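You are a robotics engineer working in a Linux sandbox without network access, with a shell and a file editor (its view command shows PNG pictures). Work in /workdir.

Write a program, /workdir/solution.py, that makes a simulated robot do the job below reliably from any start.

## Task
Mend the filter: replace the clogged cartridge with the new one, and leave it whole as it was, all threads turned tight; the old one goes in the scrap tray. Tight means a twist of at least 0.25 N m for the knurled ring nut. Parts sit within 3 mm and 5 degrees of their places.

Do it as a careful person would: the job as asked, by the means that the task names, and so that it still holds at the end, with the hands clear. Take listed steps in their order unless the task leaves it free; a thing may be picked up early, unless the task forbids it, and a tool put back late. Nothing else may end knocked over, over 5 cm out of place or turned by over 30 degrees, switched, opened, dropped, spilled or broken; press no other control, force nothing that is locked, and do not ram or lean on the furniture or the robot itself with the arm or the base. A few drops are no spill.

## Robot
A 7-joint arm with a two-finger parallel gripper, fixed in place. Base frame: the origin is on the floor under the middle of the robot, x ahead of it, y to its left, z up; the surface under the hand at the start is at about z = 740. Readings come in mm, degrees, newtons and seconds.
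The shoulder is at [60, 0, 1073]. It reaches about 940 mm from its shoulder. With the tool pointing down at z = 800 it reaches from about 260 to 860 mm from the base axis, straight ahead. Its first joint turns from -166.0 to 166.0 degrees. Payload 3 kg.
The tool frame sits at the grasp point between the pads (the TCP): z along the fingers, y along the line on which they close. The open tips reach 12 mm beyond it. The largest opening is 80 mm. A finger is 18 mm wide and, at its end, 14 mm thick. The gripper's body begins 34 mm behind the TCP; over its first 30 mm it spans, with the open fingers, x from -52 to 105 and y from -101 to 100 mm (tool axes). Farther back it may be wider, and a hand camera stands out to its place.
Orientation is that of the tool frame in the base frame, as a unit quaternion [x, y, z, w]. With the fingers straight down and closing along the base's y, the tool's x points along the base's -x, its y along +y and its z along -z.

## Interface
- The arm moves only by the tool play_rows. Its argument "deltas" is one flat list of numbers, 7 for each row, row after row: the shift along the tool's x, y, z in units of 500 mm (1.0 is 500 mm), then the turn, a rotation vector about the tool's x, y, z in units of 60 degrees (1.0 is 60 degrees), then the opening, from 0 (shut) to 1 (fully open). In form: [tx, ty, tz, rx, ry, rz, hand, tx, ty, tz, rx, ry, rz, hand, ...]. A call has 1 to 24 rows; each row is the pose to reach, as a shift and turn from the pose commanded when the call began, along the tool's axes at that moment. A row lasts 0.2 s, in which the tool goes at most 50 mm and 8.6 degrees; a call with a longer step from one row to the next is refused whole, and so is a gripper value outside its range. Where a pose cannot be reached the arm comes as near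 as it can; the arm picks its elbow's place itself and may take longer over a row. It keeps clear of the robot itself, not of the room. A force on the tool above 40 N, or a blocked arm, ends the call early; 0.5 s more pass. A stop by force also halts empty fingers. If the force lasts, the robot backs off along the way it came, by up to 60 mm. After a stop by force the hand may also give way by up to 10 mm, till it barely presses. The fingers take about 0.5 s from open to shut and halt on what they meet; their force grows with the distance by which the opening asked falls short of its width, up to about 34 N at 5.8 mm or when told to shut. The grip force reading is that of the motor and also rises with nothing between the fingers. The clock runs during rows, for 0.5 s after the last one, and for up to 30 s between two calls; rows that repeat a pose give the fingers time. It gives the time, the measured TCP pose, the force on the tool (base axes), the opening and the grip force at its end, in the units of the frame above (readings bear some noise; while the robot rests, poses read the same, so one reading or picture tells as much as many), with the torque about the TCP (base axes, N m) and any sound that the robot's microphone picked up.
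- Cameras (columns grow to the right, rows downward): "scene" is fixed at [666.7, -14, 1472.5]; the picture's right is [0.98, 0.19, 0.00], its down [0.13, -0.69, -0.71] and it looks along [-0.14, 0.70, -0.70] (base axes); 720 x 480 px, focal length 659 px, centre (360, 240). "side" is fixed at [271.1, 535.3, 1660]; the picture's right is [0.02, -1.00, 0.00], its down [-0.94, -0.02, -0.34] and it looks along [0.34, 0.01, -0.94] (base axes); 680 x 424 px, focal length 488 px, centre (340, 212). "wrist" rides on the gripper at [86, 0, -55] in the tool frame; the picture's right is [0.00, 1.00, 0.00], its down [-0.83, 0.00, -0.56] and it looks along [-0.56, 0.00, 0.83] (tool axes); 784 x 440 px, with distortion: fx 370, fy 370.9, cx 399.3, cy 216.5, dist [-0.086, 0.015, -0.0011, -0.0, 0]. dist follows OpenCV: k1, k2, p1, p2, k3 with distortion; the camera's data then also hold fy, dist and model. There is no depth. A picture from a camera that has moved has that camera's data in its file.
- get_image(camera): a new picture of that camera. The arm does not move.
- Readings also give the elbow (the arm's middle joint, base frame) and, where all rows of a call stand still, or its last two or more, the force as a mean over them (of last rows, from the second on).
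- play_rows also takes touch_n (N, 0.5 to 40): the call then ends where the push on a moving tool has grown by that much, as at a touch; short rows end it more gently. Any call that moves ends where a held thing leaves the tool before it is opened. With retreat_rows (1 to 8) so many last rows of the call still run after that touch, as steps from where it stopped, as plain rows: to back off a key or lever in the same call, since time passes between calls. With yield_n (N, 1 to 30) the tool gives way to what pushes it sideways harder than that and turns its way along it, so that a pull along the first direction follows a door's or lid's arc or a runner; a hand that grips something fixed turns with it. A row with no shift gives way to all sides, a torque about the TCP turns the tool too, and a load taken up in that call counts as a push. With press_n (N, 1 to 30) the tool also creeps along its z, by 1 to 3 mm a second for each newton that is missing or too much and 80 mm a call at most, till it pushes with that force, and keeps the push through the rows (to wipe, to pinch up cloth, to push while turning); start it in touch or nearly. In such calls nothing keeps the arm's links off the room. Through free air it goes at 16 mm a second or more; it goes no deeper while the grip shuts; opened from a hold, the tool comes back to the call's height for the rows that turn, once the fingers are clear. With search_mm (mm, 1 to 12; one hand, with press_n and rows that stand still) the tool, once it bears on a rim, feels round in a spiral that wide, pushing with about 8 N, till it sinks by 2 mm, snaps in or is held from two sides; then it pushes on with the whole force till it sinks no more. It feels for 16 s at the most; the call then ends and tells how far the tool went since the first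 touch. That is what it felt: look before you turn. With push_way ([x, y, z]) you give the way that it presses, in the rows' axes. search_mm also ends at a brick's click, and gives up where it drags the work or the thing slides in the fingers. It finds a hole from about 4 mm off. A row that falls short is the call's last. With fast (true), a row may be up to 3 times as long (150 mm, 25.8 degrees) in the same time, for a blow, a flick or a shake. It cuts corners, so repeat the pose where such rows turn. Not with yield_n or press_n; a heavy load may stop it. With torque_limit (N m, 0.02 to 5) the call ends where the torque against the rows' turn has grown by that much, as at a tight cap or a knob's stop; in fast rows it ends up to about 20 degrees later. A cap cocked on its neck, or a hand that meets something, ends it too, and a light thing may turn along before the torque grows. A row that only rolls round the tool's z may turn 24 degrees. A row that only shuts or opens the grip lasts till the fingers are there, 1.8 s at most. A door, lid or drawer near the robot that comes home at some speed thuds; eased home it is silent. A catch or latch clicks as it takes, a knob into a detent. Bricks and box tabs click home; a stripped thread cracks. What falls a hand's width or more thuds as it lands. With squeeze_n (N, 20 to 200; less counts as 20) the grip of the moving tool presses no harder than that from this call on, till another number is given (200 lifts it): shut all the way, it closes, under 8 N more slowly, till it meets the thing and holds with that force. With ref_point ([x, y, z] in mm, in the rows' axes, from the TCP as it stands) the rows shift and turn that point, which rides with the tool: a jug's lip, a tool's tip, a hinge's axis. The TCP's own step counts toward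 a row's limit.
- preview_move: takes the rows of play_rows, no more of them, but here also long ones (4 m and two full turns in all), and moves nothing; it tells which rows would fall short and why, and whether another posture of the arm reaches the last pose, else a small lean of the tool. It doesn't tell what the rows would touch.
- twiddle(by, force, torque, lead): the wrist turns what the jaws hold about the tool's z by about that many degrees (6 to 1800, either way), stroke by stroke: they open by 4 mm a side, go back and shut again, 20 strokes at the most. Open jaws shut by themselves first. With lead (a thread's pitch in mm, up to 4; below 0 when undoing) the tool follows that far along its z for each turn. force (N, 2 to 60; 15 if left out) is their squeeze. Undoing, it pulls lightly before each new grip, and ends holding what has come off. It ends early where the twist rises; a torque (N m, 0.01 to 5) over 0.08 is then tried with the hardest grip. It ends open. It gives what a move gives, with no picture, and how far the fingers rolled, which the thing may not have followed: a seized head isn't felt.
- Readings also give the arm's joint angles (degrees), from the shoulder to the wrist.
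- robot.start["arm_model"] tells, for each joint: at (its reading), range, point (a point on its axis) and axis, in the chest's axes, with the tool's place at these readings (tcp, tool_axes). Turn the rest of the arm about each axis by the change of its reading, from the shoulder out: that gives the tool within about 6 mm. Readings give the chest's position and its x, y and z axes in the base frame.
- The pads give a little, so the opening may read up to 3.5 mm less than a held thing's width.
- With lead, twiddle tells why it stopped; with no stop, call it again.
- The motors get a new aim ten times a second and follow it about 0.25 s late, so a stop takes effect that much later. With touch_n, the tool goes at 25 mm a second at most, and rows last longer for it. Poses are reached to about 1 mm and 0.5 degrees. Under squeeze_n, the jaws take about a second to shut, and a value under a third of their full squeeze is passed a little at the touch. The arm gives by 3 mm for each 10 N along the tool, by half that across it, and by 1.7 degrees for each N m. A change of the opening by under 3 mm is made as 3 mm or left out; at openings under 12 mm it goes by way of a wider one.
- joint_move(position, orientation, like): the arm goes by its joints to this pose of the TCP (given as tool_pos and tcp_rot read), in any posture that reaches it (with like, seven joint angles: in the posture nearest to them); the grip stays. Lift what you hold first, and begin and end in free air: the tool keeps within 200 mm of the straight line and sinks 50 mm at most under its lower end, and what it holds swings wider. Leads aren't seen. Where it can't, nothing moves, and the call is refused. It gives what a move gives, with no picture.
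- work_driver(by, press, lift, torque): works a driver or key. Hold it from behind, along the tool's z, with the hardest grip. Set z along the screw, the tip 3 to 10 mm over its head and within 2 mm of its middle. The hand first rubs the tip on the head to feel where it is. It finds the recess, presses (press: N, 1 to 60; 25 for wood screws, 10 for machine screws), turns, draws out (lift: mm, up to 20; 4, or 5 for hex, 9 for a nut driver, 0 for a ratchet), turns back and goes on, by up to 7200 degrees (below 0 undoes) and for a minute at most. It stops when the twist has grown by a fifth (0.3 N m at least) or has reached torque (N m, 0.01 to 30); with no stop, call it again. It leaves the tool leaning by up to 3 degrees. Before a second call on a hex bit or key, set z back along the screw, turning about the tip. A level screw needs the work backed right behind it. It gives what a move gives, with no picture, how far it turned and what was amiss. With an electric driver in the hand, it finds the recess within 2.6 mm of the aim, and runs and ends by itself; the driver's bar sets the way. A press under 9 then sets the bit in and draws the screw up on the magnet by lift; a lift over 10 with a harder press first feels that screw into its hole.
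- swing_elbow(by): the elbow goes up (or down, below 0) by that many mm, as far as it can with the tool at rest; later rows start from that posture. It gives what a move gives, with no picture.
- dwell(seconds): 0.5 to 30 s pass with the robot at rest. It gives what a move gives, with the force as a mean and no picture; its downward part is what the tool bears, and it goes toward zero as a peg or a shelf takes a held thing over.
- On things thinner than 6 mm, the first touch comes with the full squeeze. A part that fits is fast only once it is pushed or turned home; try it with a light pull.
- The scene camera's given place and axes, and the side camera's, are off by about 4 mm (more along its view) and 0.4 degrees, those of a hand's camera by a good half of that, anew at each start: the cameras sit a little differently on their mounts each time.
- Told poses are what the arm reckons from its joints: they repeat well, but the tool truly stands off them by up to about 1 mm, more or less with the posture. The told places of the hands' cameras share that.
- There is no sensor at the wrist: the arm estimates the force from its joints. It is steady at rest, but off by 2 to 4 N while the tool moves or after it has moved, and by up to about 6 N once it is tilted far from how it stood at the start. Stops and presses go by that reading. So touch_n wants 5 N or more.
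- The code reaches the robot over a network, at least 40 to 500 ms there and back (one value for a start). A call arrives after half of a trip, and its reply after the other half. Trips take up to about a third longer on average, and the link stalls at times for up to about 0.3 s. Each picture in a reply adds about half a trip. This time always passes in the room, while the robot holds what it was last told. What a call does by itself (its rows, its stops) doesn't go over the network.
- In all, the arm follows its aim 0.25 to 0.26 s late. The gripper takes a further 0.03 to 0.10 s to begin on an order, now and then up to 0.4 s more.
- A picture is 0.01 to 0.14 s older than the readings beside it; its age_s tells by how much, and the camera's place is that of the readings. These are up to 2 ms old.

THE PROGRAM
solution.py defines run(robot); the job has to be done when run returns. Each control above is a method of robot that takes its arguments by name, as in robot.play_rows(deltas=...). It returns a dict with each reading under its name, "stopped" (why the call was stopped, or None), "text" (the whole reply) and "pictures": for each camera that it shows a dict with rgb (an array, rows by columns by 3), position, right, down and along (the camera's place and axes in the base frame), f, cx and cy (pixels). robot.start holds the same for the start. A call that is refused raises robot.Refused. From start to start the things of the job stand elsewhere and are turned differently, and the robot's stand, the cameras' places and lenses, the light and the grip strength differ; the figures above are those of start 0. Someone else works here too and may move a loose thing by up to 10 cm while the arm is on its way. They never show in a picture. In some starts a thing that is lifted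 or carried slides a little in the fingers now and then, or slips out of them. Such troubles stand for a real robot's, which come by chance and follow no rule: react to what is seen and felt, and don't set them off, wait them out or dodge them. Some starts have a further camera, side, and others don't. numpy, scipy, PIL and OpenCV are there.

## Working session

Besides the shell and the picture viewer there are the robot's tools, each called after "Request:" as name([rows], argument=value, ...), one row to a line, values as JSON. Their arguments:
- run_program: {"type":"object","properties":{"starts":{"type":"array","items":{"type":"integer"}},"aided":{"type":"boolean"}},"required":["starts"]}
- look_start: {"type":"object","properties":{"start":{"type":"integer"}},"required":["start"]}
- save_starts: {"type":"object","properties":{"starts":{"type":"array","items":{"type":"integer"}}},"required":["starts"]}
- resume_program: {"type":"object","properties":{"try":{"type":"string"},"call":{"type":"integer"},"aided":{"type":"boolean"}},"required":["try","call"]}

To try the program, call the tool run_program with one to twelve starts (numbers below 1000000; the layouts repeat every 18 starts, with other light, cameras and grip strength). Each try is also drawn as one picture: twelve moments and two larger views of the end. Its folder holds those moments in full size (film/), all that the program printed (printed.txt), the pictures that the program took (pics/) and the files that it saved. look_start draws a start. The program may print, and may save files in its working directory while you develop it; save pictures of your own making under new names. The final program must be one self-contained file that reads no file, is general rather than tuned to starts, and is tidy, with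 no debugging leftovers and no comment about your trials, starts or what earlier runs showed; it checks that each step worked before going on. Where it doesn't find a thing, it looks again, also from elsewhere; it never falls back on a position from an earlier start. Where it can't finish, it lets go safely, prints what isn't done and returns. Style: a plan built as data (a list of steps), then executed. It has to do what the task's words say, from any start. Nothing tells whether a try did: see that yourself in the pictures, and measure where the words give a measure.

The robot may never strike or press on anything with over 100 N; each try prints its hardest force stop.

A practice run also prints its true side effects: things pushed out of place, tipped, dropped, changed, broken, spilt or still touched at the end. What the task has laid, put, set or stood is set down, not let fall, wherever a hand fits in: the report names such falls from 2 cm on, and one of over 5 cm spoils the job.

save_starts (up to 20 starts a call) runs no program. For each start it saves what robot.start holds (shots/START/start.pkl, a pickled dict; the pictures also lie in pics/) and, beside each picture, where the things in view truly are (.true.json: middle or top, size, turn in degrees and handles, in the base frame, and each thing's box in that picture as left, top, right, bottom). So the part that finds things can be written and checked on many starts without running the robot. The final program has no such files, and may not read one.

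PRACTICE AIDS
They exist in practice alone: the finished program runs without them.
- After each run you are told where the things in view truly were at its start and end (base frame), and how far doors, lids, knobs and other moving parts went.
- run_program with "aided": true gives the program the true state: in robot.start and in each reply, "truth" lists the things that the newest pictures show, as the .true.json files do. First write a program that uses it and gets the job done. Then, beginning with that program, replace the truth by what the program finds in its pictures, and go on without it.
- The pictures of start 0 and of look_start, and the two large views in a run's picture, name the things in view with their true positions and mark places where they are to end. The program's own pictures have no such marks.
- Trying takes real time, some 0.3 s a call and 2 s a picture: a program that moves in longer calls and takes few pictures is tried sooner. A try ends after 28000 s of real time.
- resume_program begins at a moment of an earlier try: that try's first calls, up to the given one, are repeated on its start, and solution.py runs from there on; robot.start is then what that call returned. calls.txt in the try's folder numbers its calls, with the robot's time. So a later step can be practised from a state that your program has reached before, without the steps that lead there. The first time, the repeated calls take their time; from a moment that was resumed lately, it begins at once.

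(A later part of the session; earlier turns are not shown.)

```bash
cd /workdir && ls && cat build.sh && cat lg.sh && wc -l src/* && cat src/10_head.py src/20_arm.py
```

```text
__pycache__
base.py
build.sh
data.py
dev.py
dev_solution.py
e1.py
e2.py
ed.py
k1.py
kin.py
lg.sh
lib.py
log.txt
mont.py
old
pics
pk.py
runs
shots
slides.py
solution.py
src
start0
summ.py
t_coarse.py
t_col.py
t_fine.py
t_fine2.py
t_part.py
t_show.py
v
vis.py
#!/bin/bash
cd /workdir
(cat src/10_head.py; echo; echo; echo 'NOTES=[]'; echo 'def NOTE(*a): NOTES.append(a)'; echo 'def LOG(*a): pass';  echo 'def SAVE(*a): pass'; cat src/[2-7]*.py) > lib.py
cat src/10_head.py src/dev_log.py src/[2-7]*.py > dev_solution.py
#!/bin/bash
# lg.sh run from to keys
awk -v a=$2 -v b=$3 '{ if ($1!="#") t=$1+0; if (t>=a && t<=b) print }' runs/$1/log.txt | grep -v "^# picture" | python3 -c "
import sys,re
keys='$4'
for l in sys.stdin:
    l=re.sub(r' ([NODRT])\[[^\]]*\]/-?\d+/\d+',lambda m:m[0] if m[1] in keys else '',l.rstrip())
    l=re.sub(r' T \[[^\]]*\]','',l) if 'q' not in keys else l
    l=re.sub(r' q \[[^\]]*\]','',l) if 'j' not in keys else l
    l=re.sub(r\"'stops so far[^']*'\",'',l).replace('[]','').replace(' play','')
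    l=l.replace(', ',',').replace('stopped in row','stop').replace(': the force on the tool changed by as much as was asked; the commanded pose now lies on the row\'s line,as far along as the tool got',' touch')
    if 'f' not in keys and re.match('# (tray|leaflet|finder)',l): continue
    print(l[:260])
"
   99 src/10_head.py
  151 src/20_arm.py
  148 src/30_room.py
  151 src/40_view.py
  134 src/50_find.py
  395 src/60_hand.py
  341 src/70_job.py
   21 src/dev_log.py
 1440 total
"""Replaces the clogged cartridge of a heating oil filter.

The dome stands too high for the fingers to reach the ring nut from above, so the hand takes the
nut at a slant and swings round the dome, stroke by stroke. The loose nut then rides on the dome's
flange, and both are lifted off and put back together. The cameras tell where things are to within
a few millimetres; the close fits come from touching the filter and from gripping crosswise.

Lengths are in mm, angles in degrees. A hand pose is (x, y, z, yaw, tilt): the fingers always close
along a level line; yaw is the heading of the hand's camera side, and a tilt above zero leans the
fingers towards that side.
"""
from contextlib import contextmanager, suppress
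from dataclasses import dataclass, field
from itertools import islice, product

import cv2
import numpy as np
from scipy.spatial.transform import Rotation

UP = np.array([0.0, 0.0, 1.0])
ROUGH_BENCH = 740.0
FINGER_TIP = 12.0

# Sizes of the things; heights on the filter count from the bench.
PLATE = (150.0, 90.0, 6.0)
SEAT, NECK_TOP, SPIGOT_TOP = 50.0, 58.0, 72.0
NUT_RADIUS, NUT_HEIGHT, NUT_HANG = 30.0, 18.0, 6.0
NUT_TIGHT, PITCH = 53.0, 2.0
DOME_RADIUS, DOME_HEIGHT = 21.0, 74.0
CARTRIDGE_RADIUS, CARTRIDGE_HEIGHT = 15.0, 55.0
TRAY, TRAY_FLOOR = (130.0, 100.0, 28.0), 4.0
LEAFLET_WIDTH, LEAFLET_LENGTH, LEAFLET_LEAN = 420.0, 310.0, 35.0

NAMES = {"old": "the clogged cartridge", "new": "the new cartridge", "dome": "the dome"}


class Trouble(Exception):
    """A step did not work; the plan may try it again."""


def heading(degrees):
    angle = np.radians(degrees)
    return np.array([np.cos(angle), np.sin(angle), 0.0])


def bearing(vector):
    return float(np.degrees(np.arctan2(vector[1], vector[0])))


def apart(first, second):
    """The level distance between two points."""
    return float(np.hypot(first[0] - second[0], first[1] - second[1]))


def level_axes(yaw):
    return np.column_stack([heading(yaw), heading(yaw + 90.0), UP])


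def hand_axes(pose):
    side, lean = heading(pose[3]), np.radians(pose[4])
    x = side * np.cos(lean) + UP * np.sin(lean)
    z = side * np.sin(lean) - UP * np.cos(lean)
    return np.column_stack([x, heading(pose[3] - 90.0), z])


def hand_pose(point, yaw, tilt=0.0):
    return np.array([point[0], point[1], point[2], yaw, tilt], float)


def raised(pose, by):
    return pose + np.array([0.0, 0.0, by, 0.0, 0.0])


def turned(pose, by):
    return pose + np.array([0.0, 0.0, 0.0, by, 0.0])


def between(start, goal, step, turn):
    """Poses on the straight way to goal, at most step and turn from each other."""
    change = goal - start
    count = int(np.ceil(max(np.linalg.norm(change[:3]) / step, np.hypot(*change[3:]) / turn, 0.01)))
    return [start + change * (k + 1) / count for k in range(count)]


def ring(centre, axis, radius, count=16):
    x, y, z = axis
    first = np.array([y, -x, 0.0] if abs(z) < 0.9 else [0.0, z, -y])
    first /= np.linalg.norm(first)
    second = np.array([[0.0, -z, y], [z, 0.0, -x], [-y, x, 0.0]]) @ first
    angles = np.arange(count)[:, None] * (2.0 * np.pi / count)
    return centre + radius * (np.cos(angles) * first + np.sin(angles) * second)


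def grid(xs, ys, zs):
    return np.array(list(product(xs, ys, zs)), float)


def block(length, width, height):
    return grid((-length / 2.0, length / 2.0), (-width / 2.0, width / 2.0), (0.0, height))


# ---------------------------------------------------------------- the arm

def hand_solids(opening):
    """Convex pieces of the hand as points on their surfaces, in the tool frame."""
    reach, across = opening / 2.0, np.linspace(-102.0, 102.0, 18)
    tip = grid((-9, 0, 9), (reach, reach + 7, reach + 14), (-6, 3, FINGER_TIP))
    root = np.vstack([grid((-10, 10), (reach + 4, reach + 15), [-6]), grid((-10, 10), (reach + 14, reach + 27), (-34, -22))])
    body = np.vstack([grid((-half, 0, half), across, [z]) for half, z in ((17, -34), (23, -55), (29, -78), (29, -100))])
    box = grid((-53, -40), (-18, 0, 18), (-43, -62, -82))
    camera = np.vstack([grid([x], (-14, 0, 14), [z]) for x, z in ((96, -47), (103, -57), (110, -68), (89, -83), (73, -62), (84, -54))])
    bracket = np.vstack([grid([x], (-8, 8), [x / 2 - 104]) for x in (35, 48, 60, 72)])
    wrist = np.vstack([ring(z * UP, UP, radius) for z, radius in ((-110, 46), (-160, 50), (-210, 60))])
    return [tip, root, tip * [1, -1, 1], root * [1, -1, 1], body, box, camera, bracket, wrist]


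def hand_skin(opening):
    return np.vstack(hand_solids(opening))


class Arm:
    """Moves the hand through poses and keeps track of the pose that is commanded."""

    def __init__(self, robot):
        self.robot = robot
        self.reading = robot.start
        self.shoulder = np.array(robot.start["arm_model"]["point"][0]) + robot.start["chest position"]
        self.opening = min(80.0, robot.start["width"])
        self.trust_reading()

    @property
    def place(self):
        return np.array(self.reading["tool_pos"], float)

    @property
    def axes(self):
        return Rotation.from_quat(self.reading["tcp_rot"]).as_matrix()

    @property
    def force(self):
        return np.array(self.reading["wrist_force"], float)

    @property
    def twist(self):
        """The torque about the vertical."""
        return self.reading["ft_torque"][2]

    @property
    def width(self):
        return self.reading["width"]

    def solids(self):
        """Convex pieces of the whole arm, fingers first."""
        elbow, wrist = np.array(self.reading["elbow"]), self.place - 220.0 * self.axes[:, 2]
        ball = np.vstack([ring(np.zeros(3), axis, 1.0, 8) for axis in np.eye(3)])
        return [*(solid @ self.axes.T + self.place for solid in hand_solids(self.width)),
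                np.vstack([wrist + 100.0 * ball, elbow + 90.0 * ball]),
                np.vstack([elbow + 90.0 * ball, self.shoulder + 110.0 * ball])]

    def radial(self, point):
        return bearing(point[:3] - self.shoulder)

    def plain(self, point):
        """The pose with the fingers down and the hand's camera towards the robot."""
        return hand_pose(point, self.radial(point) + 180.0)

    def unwound(self, point, yaw):
        """The same yaw, counted so that the wrist can roll there from the plain pose."""
        least = self.radial(point) + 45.0
        return least + (yaw - least) % 360.0

    def stretch(self, pose):
        """How far the wrist is from the shoulder."""
        return float(np.linalg.norm(pose[:3] - 207.0 * hand_axes(pose)[:, 2] - self.shoulder))

    def trust_reading(self):
        """Takes the measured pose as the commanded one, as after a stop."""
        axes = self.aim_axes = self.axes
        yaw = bearing(axes[:, 1]) + 90.0
        tilt = np.degrees(np.arctan2(axes[:, 2] @ heading(yaw), -axes[2, 2]))
        self.aim = hand_pose(self.place, self.unwound(self.place, yaw), tilt)

    def deltas(self, rows):
        values = []
        for pose, opening in rows:
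            turn = Rotation.from_matrix(self.aim_axes.T @ hand_axes(pose)).as_rotvec(degrees=True)
            values += [*(self.aim_axes.T @ (pose[:3] - self.aim[:3]) / 500.0), *(turn / 60.0), opening / 80.0]
        return [float(value) for value in values]

    def rows(self, poses, step, turn=7.0):
        return [(pose, self.opening) for start, goal in zip([self.aim, *poses], poses) for pose in between(start, goal, step, turn)]

    def reaches(self, poses):
        """Whether the arm can go through these poses from where it is."""
        rows = self.rows(poses, 120.0, 40.0)
        rows = [rows[k] for k in np.unique(np.linspace(len(rows) - 1, 0, 24).round().astype(int))]
        try:
            return "fall short" not in self.robot.preview_move(deltas=self.deltas(rows))["text"]
        except self.robot.Refused:
            return False

    def play(self, rows, **options):
        """Runs (pose, opening) rows. Tells whether all of them ran."""
        for first in range(0, len(rows), 24):
            batch = rows[first:first + 24]
            self.reading = self.robot.play_rows(deltas=self.deltas(batch), **options)
            self.opening = batch[-1][1]
            LOG(self, 'play', batch[-1][0], options)
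            if self.reading["stopped"] or "out of reach" in self.reading["text"]:
                self.trust_reading()
                return False
            self.aim = batch[-1][0].copy()
            self.aim_axes = hand_axes(self.aim)
        return True

    def follow(self, poses, step=30.0, **options):
        """Goes straight from pose to pose. Tells whether it came to the last one."""
        return self.play(self.rows(poses, step), **options)

    def move(self, poses, step=30.0, **options):
        """Like follow, where nothing is meant to be in the way."""
        if not self.follow(poses, step, **options):
            raise Trouble(self.reading["stopped"] or "a pose is out of the arm's reach")

    def set_opening(self, opening):
        self.play([(self.aim, opening)] * 2)

    def shutting(self, pose, width):
        """Rows that shut the fingers on something that wide without striking it."""
        return [(pose, opening) for opening in (width + 9.0, width + 5.5, width + 2.0, width - 1.5, 0.0) if opening < self.opening]

    def raise_elbow(self):
        """Brings the elbow back over the line from shoulder to hand, if it has sunk to one side."""
        if abs(self.reading["joint angles"][2]) > 20.0:
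            self.reading = self.robot.swing_elbow(by=200.0)
            LOG(self, 'elbow', self.aim, {})
            if self.reading["stopped"]:
                self.trust_reading()

    def take_plain_posture(self, point):
        pose = self.plain(point)
        self.reading = self.robot.joint_move(
            position=pose[:3].tolist(), like=[self.radial(point), 0.0, 0.0, 125.0, 0.0, 50.0, 0.0],
            orientation=Rotation.from_matrix(hand_axes(pose)).as_quat().tolist())
        LOG(self, 'joint', pose, {})
        self.trust_reading()

    def resync(self, share=0.5):
        """In free air, draws the record of the commanded place towards the measured one."""
        self.aim[:3] += share * (self.place - self.aim[:3])
```

```bash
cd /workdir && cat src/30_room.py src/40_view.py
```

```text
# ---------------------------------------------------------------- what stands on the bench

def outside(*excess):
    """The signed distance from a shape, from how far points lie beyond each pair of its faces."""
    return np.sqrt(sum(np.maximum(each, 0.0) ** 2 for each in excess)) + np.minimum(np.max(excess, axis=0), 0.0)


def block_distance(local, length, width, height):
    x, y, z = np.moveaxis(local, -1, 0)
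    return outside(np.abs(x) - length / 2.0, np.abs(y) - width / 2.0, z - height)


@dataclass
class Fixture:
    """Something that rests flat on the bench: the middle of its foot, and its turn."""
    foot: np.ndarray
    yaw: float

    def local(self, points):
        return (points - self.foot) @ level_axes(self.yaw)

    def world(self, points):
        return np.asarray(points, float) @ level_axes(self.yaw).T + self.foot

    def holds(self, point, size, margin=0.0):
        return bool(np.all(np.abs(self.local(point)[:2]) < np.array(size[:2]) / 2.0 - margin))


@dataclass
class Part:
    """A cartridge, or the dome with its nut: the middle of its lower face, and the way to its top."""
    kind: str
    foot: np.ndarray
    axis: np.ndarray = field(default_factory=UP.copy)

    @property
    def radius(self):
        return DOME_RADIUS if self.kind == "dome" else CARTRIDGE_RADIUS

    @property
    def height(self):
        return DOME_HEIGHT if self.kind == "dome" else CARTRIDGE_HEIGHT

    @property
    def sections(self):
        """Its cylinders as (from, to, radius)."""
        nut = [(-NUT_HANG, NUT_HEIGHT, NUT_RADIUS)] if self.kind == "dome" else []
        return [(0.0, self.height, self.radius), *nut]

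    @property
    def middle(self):
        return self.along(self.height / 2.0)

    @property
    def grip_point(self):
        return self.along(self.height - self.radius)

    @property
    def upright(self):
        return self.axis[2] > 0.9

    def along(self, distance):
        return self.foot + distance * self.axis

    def rings(self, distances, radius):
        return np.vstack([ring(self.along(distance), self.axis, radius) for distance in distances])

    def skin(self):
        return np.vstack([self.rings(np.linspace(low, high, 3), radius) for low, high, radius in self.sections])

    def distance(self, points):
        along = (points - self.foot) @ self.axis
        across = np.linalg.norm(points - self.foot - along[..., None] * self.axis, axis=-1)
        return np.min([outside(across - radius, np.maximum(low - along, along - high))
                       for low, high, radius in self.sections], axis=0)

    def in_hand(self, place, axes):
        return Part(self.kind, (self.foot - place) @ axes, self.axis @ axes)

    def in_room(self, place, axes):
        return Part(self.kind, place + axes @ self.foot, axes @ self.axis)


class Room:
    """Where things are, and how far the hand stays from them."""

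    def __init__(self):
        self.filter = self.tray = self.leaflet = None
        self.parts = {}

    @property
    def bench(self):
        return self.filter.foot[2]

    def on_axis(self, height):
        return self.filter.foot + height * UP

    def on_filter(self, part):
        return part.upright and apart(part.foot, self.filter.foot) < 8.0

    def in_tray(self, point):
        return self.tray is not None and self.tray.holds(point, TRAY, 8.0)

    def floor(self, x, y):
        """The point on which something would rest there."""
        point = np.array([x, y, self.bench])
        return point + UP * (TRAY_FLOOR if self.in_tray(point) else PLATE[2] if self.filter.holds(point, PLATE) else 0.0)

    def distance(self, points, ignore=()):
        local = self.filter.local(points)
        across, height = np.hypot(local[..., 0], local[..., 1]), local[..., 2]
        gaps = [height + 1000.0 * ("bench" in ignore)]
        if "filter" not in ignore:
            gaps += [block_distance(local, *PLATE[:2], PLATE[2] + 3.0), block_distance(local, 146.0, 32.0, 32.0),
                     outside(across - 29.0, height - NECK_TOP), outside(across - 6.0, height - SPIGOT_TOP)]
        if self.tray and "tray" not in ignore:
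            local = self.tray.local(points)
            hollow = block_distance(local, TRAY[0] - 12.0, TRAY[1] - 12.0, 1000.0)
            gaps.append(np.maximum(block_distance(local, *TRAY), -hollow))
        if self.leaflet:
            x, y, z = np.moveaxis(self.leaflet.local(points), -1, 0)
            sine, cosine = np.sin(np.radians(LEAFLET_LEAN)), np.cos(np.radians(LEAFLET_LEAN))
            gaps.append(outside(np.abs(x) - LEAFLET_WIDTH / 2.0, z * sine - y * cosine, z - LEAFLET_LENGTH * cosine) - 10.0)
        gaps += [part.distance(points) for kind, part in self.parts.items() if kind not in ignore]
        return np.min(gaps, axis=0)

    def clearance(self, pose, skin, ignore=(), heights=(0.0,)):
        """The least distance of the hand from anything, at a pose and at heights above it."""
        points = skin @ hand_axes(pose).T + pose[:3]
        return float(self.distance(points + np.array(heights)[:, None, None] * UP, ignore).min())

    def lowest(self, pose, skin, margin):
        """The height from which on up the hand keeps the margin from everything."""
        heights = self.bench + np.arange(15.0, 400.0, 10.0)
        points = skin @ hand_axes(pose).T + pose[:3] * [1, 1, 0]
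        tight = self.distance(points + heights[:, None, None] * UP).min(axis=1) < margin
        return heights[min(np.flatnonzero(tight).max(initial=-1) + 1, len(heights) - 1)]

    def route(self, start, goal, skin, margin=12.0):
        """Poses by way of above start and above goal, as low as keeps the margin from everything."""
        poses = np.array([start, *between(start, goal, 14.0, 7.0)])
        floor = np.pad([self.lowest(pose, skin, margin) for pose in poses], 1, mode="edge")
        floor = np.maximum(np.max([floor[:-2], floor[1:-1], floor[2:]], axis=0), min(start[2], goal[2]))
        poses[:, 2] = np.minimum(np.maximum.accumulate(floor), np.maximum.accumulate(floor[::-1])[::-1])
        bends = np.r_[True, np.abs(np.diff(poses[:, 2], 2)) > 1e-6, True]
        return [*poses[bends], goal]


# ---------------------------------------------------------------- pictures

def above(values, level, softness):
    return np.clip((values - level) / (2.0 * softness) + 0.5, 0.0, 1.0)


def sample(image, pixels):
    pixels = np.asarray(pixels, np.float32)
    return cv2.remap(image, pixels[..., 0], pixels[..., 1], cv2.INTER_LINEAR, borderMode=cv2.BORDER_REPLICATE)


def outline(pixels):
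    """The convex outline of pixels, clockwise in the picture."""
    return cv2.convexHull(pixels.astype(np.float32))[:, 0]


def colour_shares(rgb):
    """How much each pixel looks like each of the materials, judged against the picture's greys."""
    lowest, highest = rgb.min(axis=2), rgb.max(axis=2)
    greys = rgb[(lowest > 50.0) & (highest < np.minimum(245.0, 1.5 * lowest))]
    grey = np.median(greys, axis=0) if len(greys) > 500 else np.full(3, 160.0, np.float32)
    red, green, blue = cv2.split(cv2.GaussianBlur(rgb / grey, (0, 0), 0.7) + 0.02)
    light = np.maximum(np.maximum(red, green), blue)
    yellowness, hue = 1.0 - blue / green, green / red
    warm = above(1.0 / hue, 0.97, 0.03) * above(hue, 0.45, 0.05) * above(yellowness / np.maximum(1.0 - hue, 0.02), 0.9, 0.15)
    gold = warm * above(yellowness, 0.54, 0.08) * above(light, 0.27, 0.06)
    amber = warm * above(yellowness, 0.18, 0.04) * above(light, 0.45, 0.08)
    dark = 1.0 - above(light, 0.25 + 0.13 * above(hue, 0.38, 0.06), 0.05)
    return {
        "light": light,
        "green": above(1.0 - 1.0 / hue, 0.13, 0.05) * above(yellowness, 0.0, 0.04) * above(light, 0.12, 0.05),
        "red": above(1.0 / hue, 2.3, 0.3) * (1.0 - above(yellowness, 0.55, 0.08)) * above(light, 0.2, 0.06),
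        "gold": gold,
        "amber": np.maximum(gold, amber),
        "dark": dark * above(1.0 / hue, 1.05, 0.08),
    }


class View:
    """One picture with its camera, less what the given solids hide in it."""

    def __init__(self, picture, hiding=()):
        self.axes = np.column_stack([picture["right"], picture["down"], picture["along"]])
        self.place = self.told_place = np.array(picture["position"], float)
        self.focal = np.array([picture["f"], picture.get("fy", picture["f"])])
        self.centre = np.array([picture["cx"], picture["cy"]])
        self.distortion = np.array(picture.get("dist", np.zeros(5)), float)
        self.share = colour_shares(picture["rgb"].astype(np.float32))
        self.seen = 1.0 - self.covered(hiding)

    def shift_camera(self, offset):
        self.place = self.told_place + self.axes @ offset

    def depth(self, points):
        return (points - self.place) @ self.axes[:, 2]

    def project(self, points):
        local = (points - self.place) @ self.axes
        x, y = np.clip(local[:, :2] / np.maximum(local[:, 2:], 1.0), -4.0, 4.0).T
        k1, k2, p1, p2, k3 = self.distortion
        square = np.minimum(x * x + y * y, 2.5)
        gain = 1.0 + square * (k1 + square * (k2 + square * k3))
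        bent = np.column_stack([x * gain + 2.0 * p1 * x * y + p2 * (square + 2.0 * x * x),
                                y * gain + 2.0 * p2 * x * y + p1 * (square + 2.0 * y * y)])
        return bent * self.focal + self.centre

    def on_level(self, pixel, z):
        """Where the ray through a pixel meets the height z."""
        flat = cv2.undistortPoints(((pixel - self.centre) / self.focal).reshape(1, 1, 2), np.eye(3), self.distortion)
        ray = self.axes @ np.append(flat, 1.0)
        return self.place + ray * (z - self.place[2]) / min(ray[2], -1e-3)

    def covered(self, solids, grow=3):
        """The mask of the pixels that convex solids cover."""
        mask = np.zeros(self.share["light"].shape, np.float32)
        for solid in solids:
            solid = solid[self.depth(solid) > 20.0]
            if len(solid) > 2:
                cv2.fillConvexPoly(mask, np.round(outline(self.project(solid))).astype(np.int32), 1.0)
        return cv2.dilate(mask, np.ones((2 * grow + 1, 2 * grow + 1), np.uint8))


class Tally:
    """Sums how much of one colour a picture shows inside convex outlines."""

    def __init__(self, view, colour, ignoring=()):
        self.view = view
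        seen = view.seen * (1.0 - view.covered(ignoring))
        self.share = view.share[colour] * seen
        self.sums = np.pad(np.cumsum(np.dstack([self.share, seen]), axis=1), ((1, 1), (1, 0), (0, 0)))

    def patches(self, z, least=40):
        """Where the largest patches of the colour are if they lie at the height z."""
        mask = cv2.morphologyEx((self.share > 0.5).astype(np.uint8), cv2.MORPH_OPEN, np.ones((3, 3)))
        mask = cv2.morphologyEx(mask, cv2.MORPH_CLOSE, np.ones((7, 7)))
        _, _, stats, centres = cv2.connectedComponentsWithStats(mask)
        areas = stats[:, cv2.CC_STAT_AREA]
        return [self.view.on_level(centres[k], z) for k in np.argsort(-areas)[:20] if k > 0 and areas[k] >= least]

    def inside(self, corners):
        """The amount of the colour and the area in sight, by integrating round the outline."""
        steps = np.concatenate([corners[1:], corners[:1]]) - corners
        count = 2 + 160 // len(corners)
        points = corners[:, None] + steps[:, None] * ((np.arange(count) + 0.5) / count)[:, None]
        return steps[:, 1] @ sample(self.sums, points + [0.5, 1.0]).sum(axis=1) / count

    def match(self, solid, face=None):
        """Near 1 where the colour fills the solid's outline, bar one face, and ends there; 0 if unseen."""
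        if self.view.depth(solid).min() < 30.0:
            return 0.0
        corners = outline(self.view.project(solid))
        area = cv2.contourArea(corners)
        if area < max(30.0, 0.005 * cv2.arcLength(corners, True) ** 2):
            return 0.0
        colour, seen = self.inside(corners)
        spill = self.inside(1.3 * corners - 0.3 * corners.mean(axis=0))[0] - colour
        if face is not None:
            corners = outline(self.view.project(face))
            on_face, face_seen = self.inside(corners)
            colour, seen, spill = colour - on_face, seen - face_seen, spill + on_face
            area = max(area - cv2.contourArea(corners), 0.3 * area)
        return float(colour - 0.12 * seen - spill) / area


def climb(score, start, steps, rounds=5):
    """Pattern search with steps that halve from round to round. Gives the best score and values."""
    best = np.array(start, float)
    value, moves = score(best), np.diag(np.asarray(steps, float))
    for _ in range(rounds):
        for _ in range(10):
            before = value
            for move in np.vstack([moves, -moves]):
                trial = score(best + move)
                if trial > value:
                    best, value = best + move, trial
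            if value == before:
                break
        moves /= 2.0
    return value, best


def best_fit(build, score, seeds, steps, count=3):
    """Climbs from the most promising seeds. Gives the best score and the thing that build made for it."""
    def rate(values):
        return score(build(*values))

    fits = [climb(rate, seed, steps) for seed in sorted(seeds, key=rate, reverse=True)[:count]]
    value, values = max(fits, key=lambda fit: fit[0], default=(0.0, None))
    return value, None if values is None else build(*values)
```

```bash
cd /workdir && cat src/50_find.py src/dev_log.py
```

```text
# ---------------------------------------------------------------- finding things

def on_leaflet(*spots):
    """From (across, up the sheet) to the leaflet's own axes."""
    lean = np.radians(LEAFLET_LEAN)
    return np.array([(across, up * np.sin(lean), up * np.cos(lean)) for across, up in spots])


PLATE_SOLID, TRAY_SOLID = block(*PLATE), block(*TRAY)
LEAFLET_PRINTS = [on_leaflet((70, 26), (192, 26), (192, 98), (70, 98)),
                  on_leaflet((-62, 45), (-15, 78), (60, 45), (27, 15)),
                  on_leaflet((-197, 203), (-150, 236), (-75, 200), (-110, 170))]


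def at_work_place(point):
    return 280.0 < np.hypot(point[0], point[1]) < 1100.0


def total_match(tallies, fixture, solids):
    return sum(tally.match(fixture.world(solid)) for solid in solids for tally in tallies)


def find_box(views, colour, solid, bench, ignoring=()):
    """The best score and place for a box of one colour on the bench."""
    tallies = [Tally(view, colour, ignoring) for view in views]
    centres = [centre for tally in tallies for centre in tally.patches(bench + solid[:, 2].mean()) if at_work_place(centre)]
    return best_fit(lambda x, y, yaw: Fixture(np.array([x, y, bench]), yaw),
                    lambda box: total_match(tallies, box, [solid]),
                    [(x, y, yaw) for x, y, _ in centres for yaw in range(0, 180, 30)], (16.0, 16.0, 12.0), 5)


def refine_filter(views, plate):
    """Fits the plate's height too, and turns its y axis away from the robot."""
    tallies = [Tally(view, "green") for view in views]
    yaw = plate.yaw + (180.0 if heading(plate.yaw + 90.0) @ plate.foot < 0.0 else 0.0)
    return best_fit(lambda x, y, z, turn: Fixture(np.array([x, y, z]), turn),
                    lambda box: total_match(tallies, box, [PLATE_SOLID]), [(*plate.foot, yaw)], (4.0, 4.0, 8.0, 4.0))


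def camera_offset(views, plate):
    """How far the hand's camera sits off its told place, from views of the filter at its felt place."""
    tallies = [Tally(view, "green") for view in views]

    def score(offset):
        for view in views:
            view.shift_camera(offset)
        return total_match(tallies, plate, [PLATE_SOLID]) - 2e-4 * offset @ offset

    return climb(score, np.zeros(3), (2.0, 2.0, 2.0), 4)[1]


def find_leaflet(views, plate):
    """The best score and place for the leaflet that leans behind the filter, known by its green prints."""
    tallies = [Tally(view, "green", [plate.world(PLATE_SOLID)]) for view in views]
    seeds = [(*(plate.local(centre) - level_axes(turn) @ middle)[:2], turn)
             for middle in np.mean(LEAFLET_PRINTS, axis=1) for tally in tallies
             for centre in tally.patches(plate.foot[2] + middle[2]) for turn in (-24.0, -8.0, 8.0, 24.0)]
    return best_fit(lambda x, y, turn: Fixture(plate.world([x, y, 0.0]), plate.yaw + turn),
                    lambda leaflet: total_match(tallies, leaflet, LEAFLET_PRINTS),
                    [seed for seed in seeds if 40.0 < seed[1] < 450.0 and abs(seed[0]) < 400.0], (12.0, 12.0, 6.0))


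def near_end(view, part):
    """How far along a part the end is that faces the camera."""
    return part.height if (view.place - part.middle) @ part.axis > 0.0 else 0.0


class PartFinder:
    """Looks for one part in some pictures: on the filter, standing, or lying on its side."""

    COLOURS = {"old": ["dark"], "new": ["gold"], "dome": ["gold", "amber"]}

    def __init__(self, views, kind, room):
        self.kind, self.room = kind, room
        others = [part.skin() for other, part in room.parts.items() if {kind, other} == {"new", "dome"}]
        self.tallies = [[Tally(view, colour, others) for colour in self.COLOURS[kind]] for view in views]

    def match(self, part, tallies):
        if self.kind == "old":
            return tallies[0].match(part.rings((0.0, part.height), part.radius))
        if self.kind == "new":
            cap = np.clip(near_end(tallies[0].view, part), 2.0, part.height - 2.0)
            return tallies[0].match(part.rings((2.0, part.height - 2.0), part.radius), part.rings([cap], part.radius))
        nut = part.rings((0.0, NUT_HEIGHT), NUT_RADIUS)
        opening = part.rings([min(near_end(tallies[0].view, part), NUT_HEIGHT)], part.radius)
        whole = np.vstack([nut, part.rings([part.height - 10.0], part.radius), part.rings([part.height], 12.0)])
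        return 0.5 * (tallies[0].match(nut, opening) + tallies[1].match(whole))

    def score(self, part):
        return sum(self.match(part, tallies) for tallies in self.tallies)

    def standing(self, x, y):
        seated = apart((x, y), self.room.filter.foot) < 8.0
        return Part(self.kind, np.array([x, y, self.room.bench + SEAT]) if seated else self.room.floor(x, y))

    def lying(self, x, y, yaw):
        part = Part(self.kind, self.room.floor(x, y), heading(yaw))
        if self.kind == "dome":
            part.axis = np.cos(0.16) * part.axis - np.sin(0.16) * UP
        part.foot = part.along(-part.height / 2.0) + (25.5 if self.kind == "dome" else part.radius) * UP
        return part

    def possible(self, part):
        """Whether the part is near the work, and not inside the filter or the leaflet."""
        core = part.rings(np.linspace(8.0, part.height - 8.0, 3), 4.0)
        free = self.room.on_filter(part) or self.room.distance(core, ("bench", "tray", *NAMES)).min() > 0.0
        return free and at_work_place(part.foot) and apart(part.foot, self.room.filter.foot) < 500.0

    def find(self, ruled_out=()):
        """The best score and the part."""
        def score(part):
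            allowed = self.possible(part) and all(apart(part.middle, spot) > 30.0 for spot in ruled_out)
            return self.score(part) if allowed else -1.0

        spots = [centre[:2] for tallies in self.tallies for tally in tallies for centre in tally.patches(self.room.bench + 20.0)
                 if apart(centre, self.room.filter.foot) < 500.0]
        if self.kind in self.room.parts:
            spots.append(self.room.parts[self.kind].middle[:2])
        turns = range(0, 360 if self.kind == "dome" else 180, 45)
        fits = [best_fit(self.standing, score, [self.room.filter.foot[:2]], (2.0, 2.0)),
                best_fit(self.standing, score, spots, (8.0, 8.0)),
                best_fit(self.lying, score, [(*spot, yaw) for spot in spots for yaw in turns], (8.0, 8.0, 16.0))]
        NOTE('finder', self.kind, len(self.tallies), *['| %.2f %s %d' % (f[0], f[1].middle.round(1), bearing(f[1].axis)) for f in fits if f[1]])
        return max(fits, key=lambda fit: fit[0])


def shows_hole(view, part):
    """Whether the end of a cartridge that faces the camera is the open one."""
    face = np.vstack([ring(part.along(near_end(view, part)), part.axis, radius) for radius in (1.0, 3.0, 5.0, 7.0, 9.0)])
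    light = sample(view.share["light"], view.project(face)[None])
    NOTE('hole', np.percentile(light, [10, 80]))
    return np.percentile(light, 10) < 0.65 * np.percentile(light, 80)


import pickle, os
_LOGF = open('log.txt', 'w')
def LOG(arm, what, pose, options):
    r = arm.reading
    std = ('time','tool_pos','tcp_rot','wrist_force','ft_torque','width','grip_force','joint angles','elbow','chest position','chest axes',"joints allow a turn about the tool's z of",'mean force')
    extra = [l[:160] for l in r['text'].split('\n') if l.split(':')[0] not in std]
    T = {t['name']: t for t in r.get('truth') or []}
    tt = ' '.join('%s%s/%d/%d' % (k, [int(v) for v in T[n]['centre']], T[n]['yaw'], T[n]['tilt']) for k, n in (('N','new cartridge'),('O','clogged cartridge'),('D','filter dome'),('R','knurled ring nut'),('T','scrap tray')) if n in T)
    print('%.1f' % r['time'], what, np.round(pose, 1).tolist(), 'd', np.round(np.array(r['tool_pos']) - pose[:3], 1).tolist(), 'F', r['wrist_force'], 'T', r['ft_torque'], 'w', r['width'], 'g', r['grip_force'], 'q', [int(v) for v in r['joint angles']], options or '', tt, extra or '', file=_LOGF, flush=True)
def NOTE(*a):
    print('#', *a, file=_LOGF, flush=True)
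    if str(a[0]).isupper() or a[0] in ('travel stopped','via'): print(*a)
_N = [0]
def SAVE(arm, reply, cam, tag):
    _N[0] += 1
    pickle.dump({'pic': reply['pictures'][cam], 'read': {k: v for k, v in arm.reading.items() if k != 'pictures'}, 'truth': reply.get('truth'), 'cam': cam}, open('p%03d_%s_%s.pkl' % (_N[0], tag, cam), 'wb'))
    print('# picture', _N[0], tag, cam, file=_LOGF, flush=True)
def CAMERAS(robot):
    return list(robot.start['pictures']) if len(robot.start.get('pictures') or []) > 1 else ['wrist', 'scene', 'side']
```

```bash
cd /workdir && cat src/60_hand.py
```

```text
# ---------------------------------------------------------------- looking, taking and putting

HOVER, LOOKOUT = 125.0, 310.0
MOST_STRETCH = 785.0
FINGER_ROOM = 24.0
WRIST_TURNS = range(-105, 196, 15)


class Worker:
    """Finds, takes and puts the loose things, and knows where they are."""

    def __init__(self, robot):
        self.robot, self.arm, self.room = robot, Arm(robot), Room()
        self.offsets = {camera: np.zeros(3) for camera in CAMERAS(robot)}
        self.fixed_cameras = [camera for camera in self.offsets if camera != "wrist"]
        self.held = None
        self.astray = set()

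    # Moving

    def skin(self):
        return np.vstack([hand_skin(self.arm.width), *([self.held.skin()] if self.held else [])])

    def way_to(self, goal, *onward):
        """A clear way that the arm can go, if need be turning the hand nearer to the robot; or None."""
        arm, skin = self.arm, self.skin()
        near = arm.shoulder + 520.0 * heading(arm.radial(goal))
        near[2] = goal[2]
        for stops in ([goal], [hand_pose(near, *arm.aim[3:]), hand_pose(near, *goal[3:]), goal]):
            way = [pose for start, end in zip([arm.aim, *stops], stops) for pose in self.room.route(start, end, skin)]
            if arm.reaches([*way, *onward]):
                return way
        NOTE('no way', goal.round())
        return None

    def travel(self, goal, way=None):
        way = way or self.way_to(goal)
        if way is None:
            raise Trouble("the arm has no way to a pose")
        self.arm.move(way, step=20.0 if self.held else 35.0)
        self.arm.resync()

    def first_reachable(self, poses, height):
        """The first pose that the arm can come down to, with the way to that height above it."""
        for pose in islice(poses, 16):
            way = self.way_to(raised(pose, height), pose)
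            if way:
                return pose, way
        return None, None

    def rise(self):
        """Takes the hand straight up, clear of everything."""
        arm = self.arm
        height = max(self.room.lowest(arm.aim, self.skin(), 12.0), arm.aim[2] if self.held else self.room.bench + HOVER)
        if height > arm.aim[2]:
            arm.move([raised(arm.aim, height - arm.aim[2])], step=10.0 if self.held else 25.0)
        if not self.held:
            arm.raise_elbow()

    def step_back(self):
        """Takes the empty hand to a high place in front of the filter, in the plain posture."""
        arm, point = self.arm, self.room.filter.world([0.0, -130.0, LOOKOUT])
        way = self.way_to(arm.plain(point))
        if way:
            self.travel(way[-1], way)
            arm.raise_elbow()
        else:
            arm.follow([raised(arm.aim, point[2] - arm.aim[2])])
            arm.take_plain_posture(point)

    # Looking

    def look(self, *cameras):
        arm, views = self.arm, []
        solids = arm.solids()
        held = [self.held.in_room(arm.place, arm.axes).skin()] if self.held else []
        for camera in cameras:
            reply = self.robot.get_image(camera=camera)
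            SAVE(arm, reply, camera, 'look')
            picture = reply["pictures"][camera]
            views.append(View(picture, (solids[:4] if camera == "wrist" else solids) + held))
            views[-1].shift_camera(self.offsets[camera])
        return views

    def look_around(self):
        return self.look("wrist", *self.fixed_cameras)

    def look_from(self, point, yaw, back=0.0):
        """A wrist picture of a point, with the camera on the side that yaw names."""
        for distance in np.arange(back, back + 300.0, 20.0):
            pose = hand_pose(point + distance * heading(yaw), yaw)
            pose[2] = max(self.room.bench + HOVER, point[2] + 75.0, self.room.lowest(pose, self.skin(), 22.0))
            if self.arm.stretch(pose) < MOST_STRETCH - 30.0:
                break
        self.travel(pose)
        return self.look("wrist")

    def look_closely(self, point):
        """Two wrist pictures of a point from different sides."""
        plain = self.arm.plain(point)[3]
        yaws = sorted((plain - 35.0, plain + 45.0), key=lambda yaw: abs(yaw - self.arm.aim[3]))
        return [view for yaw in yaws for view in self.look_from(point, yaw)]

    def lookouts(self):
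        """Pictures of the whole work place, from one place after the other."""
        for across, ahead in ((0.0, -120.0), (220.0, -120.0), (-220.0, -120.0), (0.0, -230.0)):
            way = self.way_to(self.arm.plain(self.room.filter.world([across, ahead, LOOKOUT])))
            if way:
                self.travel(way[-1], way)
                yield self.look_around()

    def see_tray(self, views):
        room = self.room
        score, tray = find_box(views, "red", TRAY_SOLID, room.bench, [room.filter.world(block(146.0, 20.0, 30.0))])
        NOTE('tray', round(score, 2), tray and tray.foot.round(1))
        if score > 0.4:
            room.tray = tray
        return score > 0.4

    def see_surroundings(self, views, but=None):
        """Takes note of things that have been moved."""
        room = self.room
        self.see_tray(views)
        score, leaflet = find_leaflet(views, room.filter)
        NOTE('leaflet', round(score, 2), leaflet and leaflet.foot.round(1))
        if score > 0.6:
            room.leaflet = leaflet
        for kind in ("new", "dome"):
            known = room.parts.get(kind)
            if kind == but or (self.held and self.held.kind == kind) or (known and room.on_filter(known)):
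                continue
            score, part = PartFinder(views, kind, room).find()
            if score > 0.6 and not room.on_filter(part) and not (known and apart(part.middle, known.middle) < 20.0):
                room.parts[kind] = part

    def inspect(self, kind, point):
        """The part as it shows from close by, if it is at or near that point."""
        for _ in range(3):
            views = self.look_closely(point)
            score, part = PartFinder(views, kind, self.room).find()
            if score < 0.3:
                break
            if score > 0.7 and apart(part.middle, point) < 40.0:
                self.see_surroundings(views + self.look(*self.fixed_cameras), but=kind)
                return part
            point = part.middle
        return None

    def locate(self, kind):
        """Where a part is now: where it was, or else wherever a wider search shows it."""
        room = self.room
        part = room.parts.get(kind)
        if part and room.on_filter(part) and kind not in self.astray:
            return part
        self.arm.set_opening(80.0)
        part, ruled_out, lookouts = part and self.inspect(kind, part.middle), [], self.lookouts()
        while part is None:
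            views = next(lookouts, None)
            if views is None:
                raise Trouble(f"{NAMES[kind]} is nowhere to be seen")
            score, guess = PartFinder(views, kind, room).find(ruled_out)
            if score > 0.3:
                room.parts[kind] = guess
                part = self.inspect(kind, guess.middle)
                ruled_out.append(guess.middle)
        if room.on_filter(part):
            part = Part(kind, room.on_axis(SEAT))
        room.parts[kind] = part
        self.astray.discard(kind)
        return part

    def locate_tray(self):
        if self.see_tray(self.look_around()) or any(self.see_tray(views) for views in self.lookouts()):
            return self.room.tray
        raise Trouble("the scrap tray is nowhere to be seen")

    def tell_ends(self, part):
        """Turns the record of a lying cartridge so that its foot is the open end."""
        plain = self.arm.plain(part.middle)[3]
        yaw = plain + (bearing(part.axis) - plain + 80.0) % 180.0 - 80.0
        view, = self.look_from(part.middle, yaw, 70.0)
        if shows_hole(view, part) == (near_end(view, part) > 0.0):
            part.foot, part.axis = part.along(part.height), -part.axis

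    # Feeling

    def feel_top(self, point, reach):
        """The height of what lies under the shut fingertips, within reach of a point; or None."""
        arm = self.arm
        pose = raised(hand_pose(point, arm.aim[3]), FINGER_TIP)
        self.travel(raised(pose, reach + 16.0))
        arm.set_opening(0.0)
        touched = not arm.follow([raised(pose, reach)], step=5.0, touch_n=6.0) or not arm.follow(
            between(arm.aim, raised(pose, -reach), 1.5, 7.0), touch_n=6.0)
        height = arm.place[2] - FINGER_TIP
        arm.move([raised(arm.aim, 25.0)])
        return height if touched else None

    def come_down(self, pose, part):
        """Lowers the open fingers round a part."""
        arm = self.arm
        arm.set_opening(2.0 * part.radius + FINGER_ROOM)
        arm.move([raised(pose, min(45.0, arm.aim[2] - pose[2]))], step=15.0)
        if not arm.follow([pose], touch_n=8.0) and arm.place[2] - pose[2] > 6.0:
            self.astray.add(part.kind)
            raise Trouble(f"the fingers met something above {NAMES[part.kind]}")

    def pinch(self, part):
        """Shuts the fingers on a part. Gives the way they closed along, and where they met on it."""
        arm = self.arm
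        arm.play(arm.shutting(arm.aim, 2.0 * part.radius))
        if not -4.0 < arm.width - 2.0 * part.radius < 2.5:
            self.astray.add(part.kind)
            raise Trouble(f"the fingers did not get hold of {NAMES[part.kind]}")
        return arm.axes[:2, 1], arm.axes[:2, 1] @ arm.place[:2]

    def pinch_crosswise(self, part, first, second):
        """Grips an upright part from two sides in turn. Gives where its axis then is."""
        arm = self.arm
        self.come_down(first, part)
        lines = [self.pinch(part)]
        arm.set_opening(2.0 * part.radius + FINGER_ROOM)
        arm.move([second])
        lines.append(self.pinch(part))
        ways, places = zip(*lines)
        return np.linalg.solve(ways, places)

    # Taking

    def roomy(self, poses, part, margin, prefer):
        """The poses with room for the hand round a part, the most convenient first."""
        skin, rated = hand_skin(2.0 * part.radius + FINGER_ROOM), []
        for pose in poses:
            if self.arm.stretch(pose) < MOST_STRETCH:
                gap = self.room.clearance(pose, skin, (part.kind,), (0.0, 25.0, 50.0, 80.0))
                if gap > margin:
                    rated.append((prefer(pose) - min(gap, 15.0), pose))
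        return [pose for _, pose in sorted(rated, key=lambda pair: pair[0])]

    def awkwardness(self, pose):
        return abs(pose[4]) + abs(pose[3] - self.arm.plain(pose)[3]) / 20.0

    def lift(self, part):
        """Takes note of how the gripped part sits in the hand, and lifts it clear."""
        arm = self.arm
        held = part.in_hand(arm.place, arm.axes)
        held.foot[1] = held.axis[1] = 0.0
        held.axis /= np.linalg.norm(held.axis)
        self.held = held
        self.room.parts.pop(part.kind, None)
        arm.move([raised(arm.aim, 15.0)], step=5.0, touch_n=15.0)
        self.rise()

    def take(self, part, to_stand=False):
        """Takes a part as it stands or lies; with to_stand, if possible so that it can be stood up."""
        arm = self.arm
        if part.upright:
            plain = arm.plain(part.grip_point)
            poses = [plain + [0, 0, 0, turn, tilt] for tilt in (0.0, 25.0, 45.0) for turn in WRIST_TURNS]
            poses = self.roomy(poses, part, 4.0, self.awkwardness)
        else:
            point = part.along(part.height * 0.6) + 3.0 * UP
            slants = [(180.0, 47.0), (0.0, -30.0)] if to_stand else []
            slants += [(flip, tilt) for tilt in (0.0, 25.0, -25.0) for flip in (0.0, 180.0)]
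            poses = [hand_pose(point, arm.unwound(point, bearing(part.axis) + flip), tilt) for flip, tilt in slants]
            poses = self.roomy(poses, part, 1.5, lambda pose: self.awkwardness(pose) - 100.0 * (abs(pose[4]) > 28.0))
        pose, way = self.first_reachable(poses, 70.0)
        if pose is None:
            raise Trouble(f"the hand cannot get at {NAMES[part.kind]}")
        NOTE('take', part.kind, pose.round(1))
        self.travel(pose, way)
        self.come_down(pose, part)
        self.pinch(part)
        self.lift(part)

    def crossed_grips(self, part):
        """Pairs of poses at right angles for gripping an upright part from above."""
        plain = self.arm.plain(part.grip_point)
        turns = {round(pose[3] - plain[3]) for pose in self.roomy([turned(plain, turn) for turn in WRIST_TURNS], part, 5.0, np.sum)}
        pairs = [(end + side * 90, end) for end in turns for side in (1, -1)
                 if all(end + side * step in turns for step in range(0, 91, 15))]
        return [(turned(plain, first), turned(plain, second))
                for first, second in sorted(pairs, key=lambda pair: 2 * abs(pair[1]) + abs(pair[0] - 20))]

    def take_centred(self, part):
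        """Takes a part upright and in the middle of the hand; one that is ill placed is moved first."""
        for _ in range(4):
            for first, second in self.crossed_grips(part)[:3] if part.upright else []:
                way = self.way_to(raised(first, 70.0), first, second)
                if way:
                    self.travel(first, way)
                    part.foot[:2] = self.pinch_crosswise(part, first, second)
                    self.lift(part)
                    return
            if part.kind == "new" and not part.upright:
                self.tell_ends(part)
            self.take(part, to_stand=True)
            self.set_aside()
            part = self.locate(part.kind)
        raise Trouble(f"{NAMES[part.kind]} could not be stood up in reach")

    # Putting

    def upright_tilt(self):
        """The hand's tilt at which the held part is upright."""
        return float(np.degrees(np.arctan2(self.held.axis[0], -self.held.axis[2])))

    def resting_pose(self, spot, yaw, tilt):
        """The pose in which the held part rests on a spot."""
        part = self.held.in_room(np.zeros(3), hand_axes(hand_pose(spot, yaw, tilt)))
        lowest = part.foot[2] if part.upright else part.skin()[:, 2].min()
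        return hand_pose(spot - [*part.middle[:2], lowest], yaw, tilt)

    def free_spots(self):
        """Places on the bench in front of the filter, with how good each is for standing a part."""
        room = self.room
        for across, ahead in product(np.arange(-200.0, 201.0, 25.0), (-105.0, -130.0, -155.0)):
            spot = room.filter.world([across, ahead, 0.0])
            gap = float(room.distance(spot + 10.0 * UP, ("bench",)))
            crowding = sum(max(0.0, 140.0 - apart(spot, part.middle)) for part in room.parts.values() if not room.on_filter(part))
            if gap > 50.0 and not room.in_tray(spot) and 400.0 < apart(spot, self.arm.shoulder) < 720.0:
                yield spot, (apart(spot, self.arm.place) + crowding) / 10.0 - min(gap, 75.0) / 2.0

    def put_poses(self, spots, tilt, margin):
        """Poses for putting the held part on one of the (spot, cost) pairs, the most convenient first."""
        rated = []
        for spot, cost in spots:
            poses = [self.resting_pose(spot, self.arm.plain(spot)[3] + turn, tilt) for turn in WRIST_TURNS]
            poses = self.roomy(poses, self.held, margin, lambda pose: abs(pose[3] - self.arm.aim[3]) / 20.0)
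            rated += [(cost + 4.0 * rank, pose) for rank, pose in enumerate(poses[::3])]
        return [pose for _, pose in sorted(rated, key=lambda pair: pair[0])]

    def release(self):
        arm, part = self.arm, self.held.in_room(self.arm.place, self.arm.axes)
        arm.set_opening(2.0 * part.radius + FINGER_ROOM)
        self.held, self.room.parts[part.kind] = None, part
        self.rise()

    def put_down(self, pose):
        """Lowers the held part until it rests, and lets go."""
        arm = self.arm
        arm.follow(between(arm.aim, raised(pose, -12.0), 3.0, 7.0), touch_n=7.0)
        self.check_hold()
        NOTE('put', self.held.kind, 'dz %.1f' % (arm.place[2] - pose[2]))
        if arm.place[2] - pose[2] > 14.0:
            raise Trouble(f"{NAMES[self.held.kind]} met something on its way down")
        self.release()

    def check_hold(self):
        if self.arm.width < 2.0 * self.held.radius - 8.0:
            raise Trouble(f"{NAMES[self.held.kind]} slipped out of the fingers")

    def set_aside(self):
        """Stands the held part on a free spot; lays it there, along a handy line, if it is gripped that way."""
        spots = sorted(self.free_spots(), key=lambda pair: pair[1])[:10]
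        tilt = self.upright_tilt()
        if -50.0 < tilt < 63.0:
            poses = self.put_poses(spots, tilt, 4.0)
        else:
            poses = [self.resting_pose(spot, self.arm.unwound(spot, self.arm.radial(spot) + side * np.sign(tilt)), self.arm.aim[4])
                     for spot, _ in spots for side in (110.0, -110.0)]
            poses = self.roomy(poses, self.held, 1.5, lambda pose: 0.0)
        pose, way = self.first_reachable(poses, 20.0)
        if pose is None:
            raise Trouble(f"there is no free spot for {NAMES[self.held.kind]}")
        NOTE('aside', pose.round(1))
        self.travel(pose, way)
        self.put_down(pose)

    def let_go(self):
        """Leaves the hand empty and clear after a trouble; what it holds is set down first."""
        arm = self.arm
        self.robot.dwell(seconds=1.5)
        if self.held:
            try:
                self.check_hold()
                self.rise()
                self.set_aside()
            except Trouble:
                if self.held and arm.width > self.held.radius:
                    arm.follow([raised(arm.aim, self.room.bench + FINGER_TIP - arm.aim[2])], touch_n=6.0)
                    arm.set_opening(2.0 * self.held.radius + FINGER_ROOM)
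        if self.held:
            part = self.held.in_room(arm.place, arm.axes)
            self.room.parts[part.kind] = Part(part.kind, self.room.floor(*part.middle[:2]))
            self.astray.add(part.kind)
            self.held = None
        elif arm.opening == 0.0 and arm.width > 5.0:
            arm.set_opening(min(80.0, arm.width + 16.0))
        if self.room.filter:
            with suppress(Trouble):
                self.rise()
            self.step_back()
```

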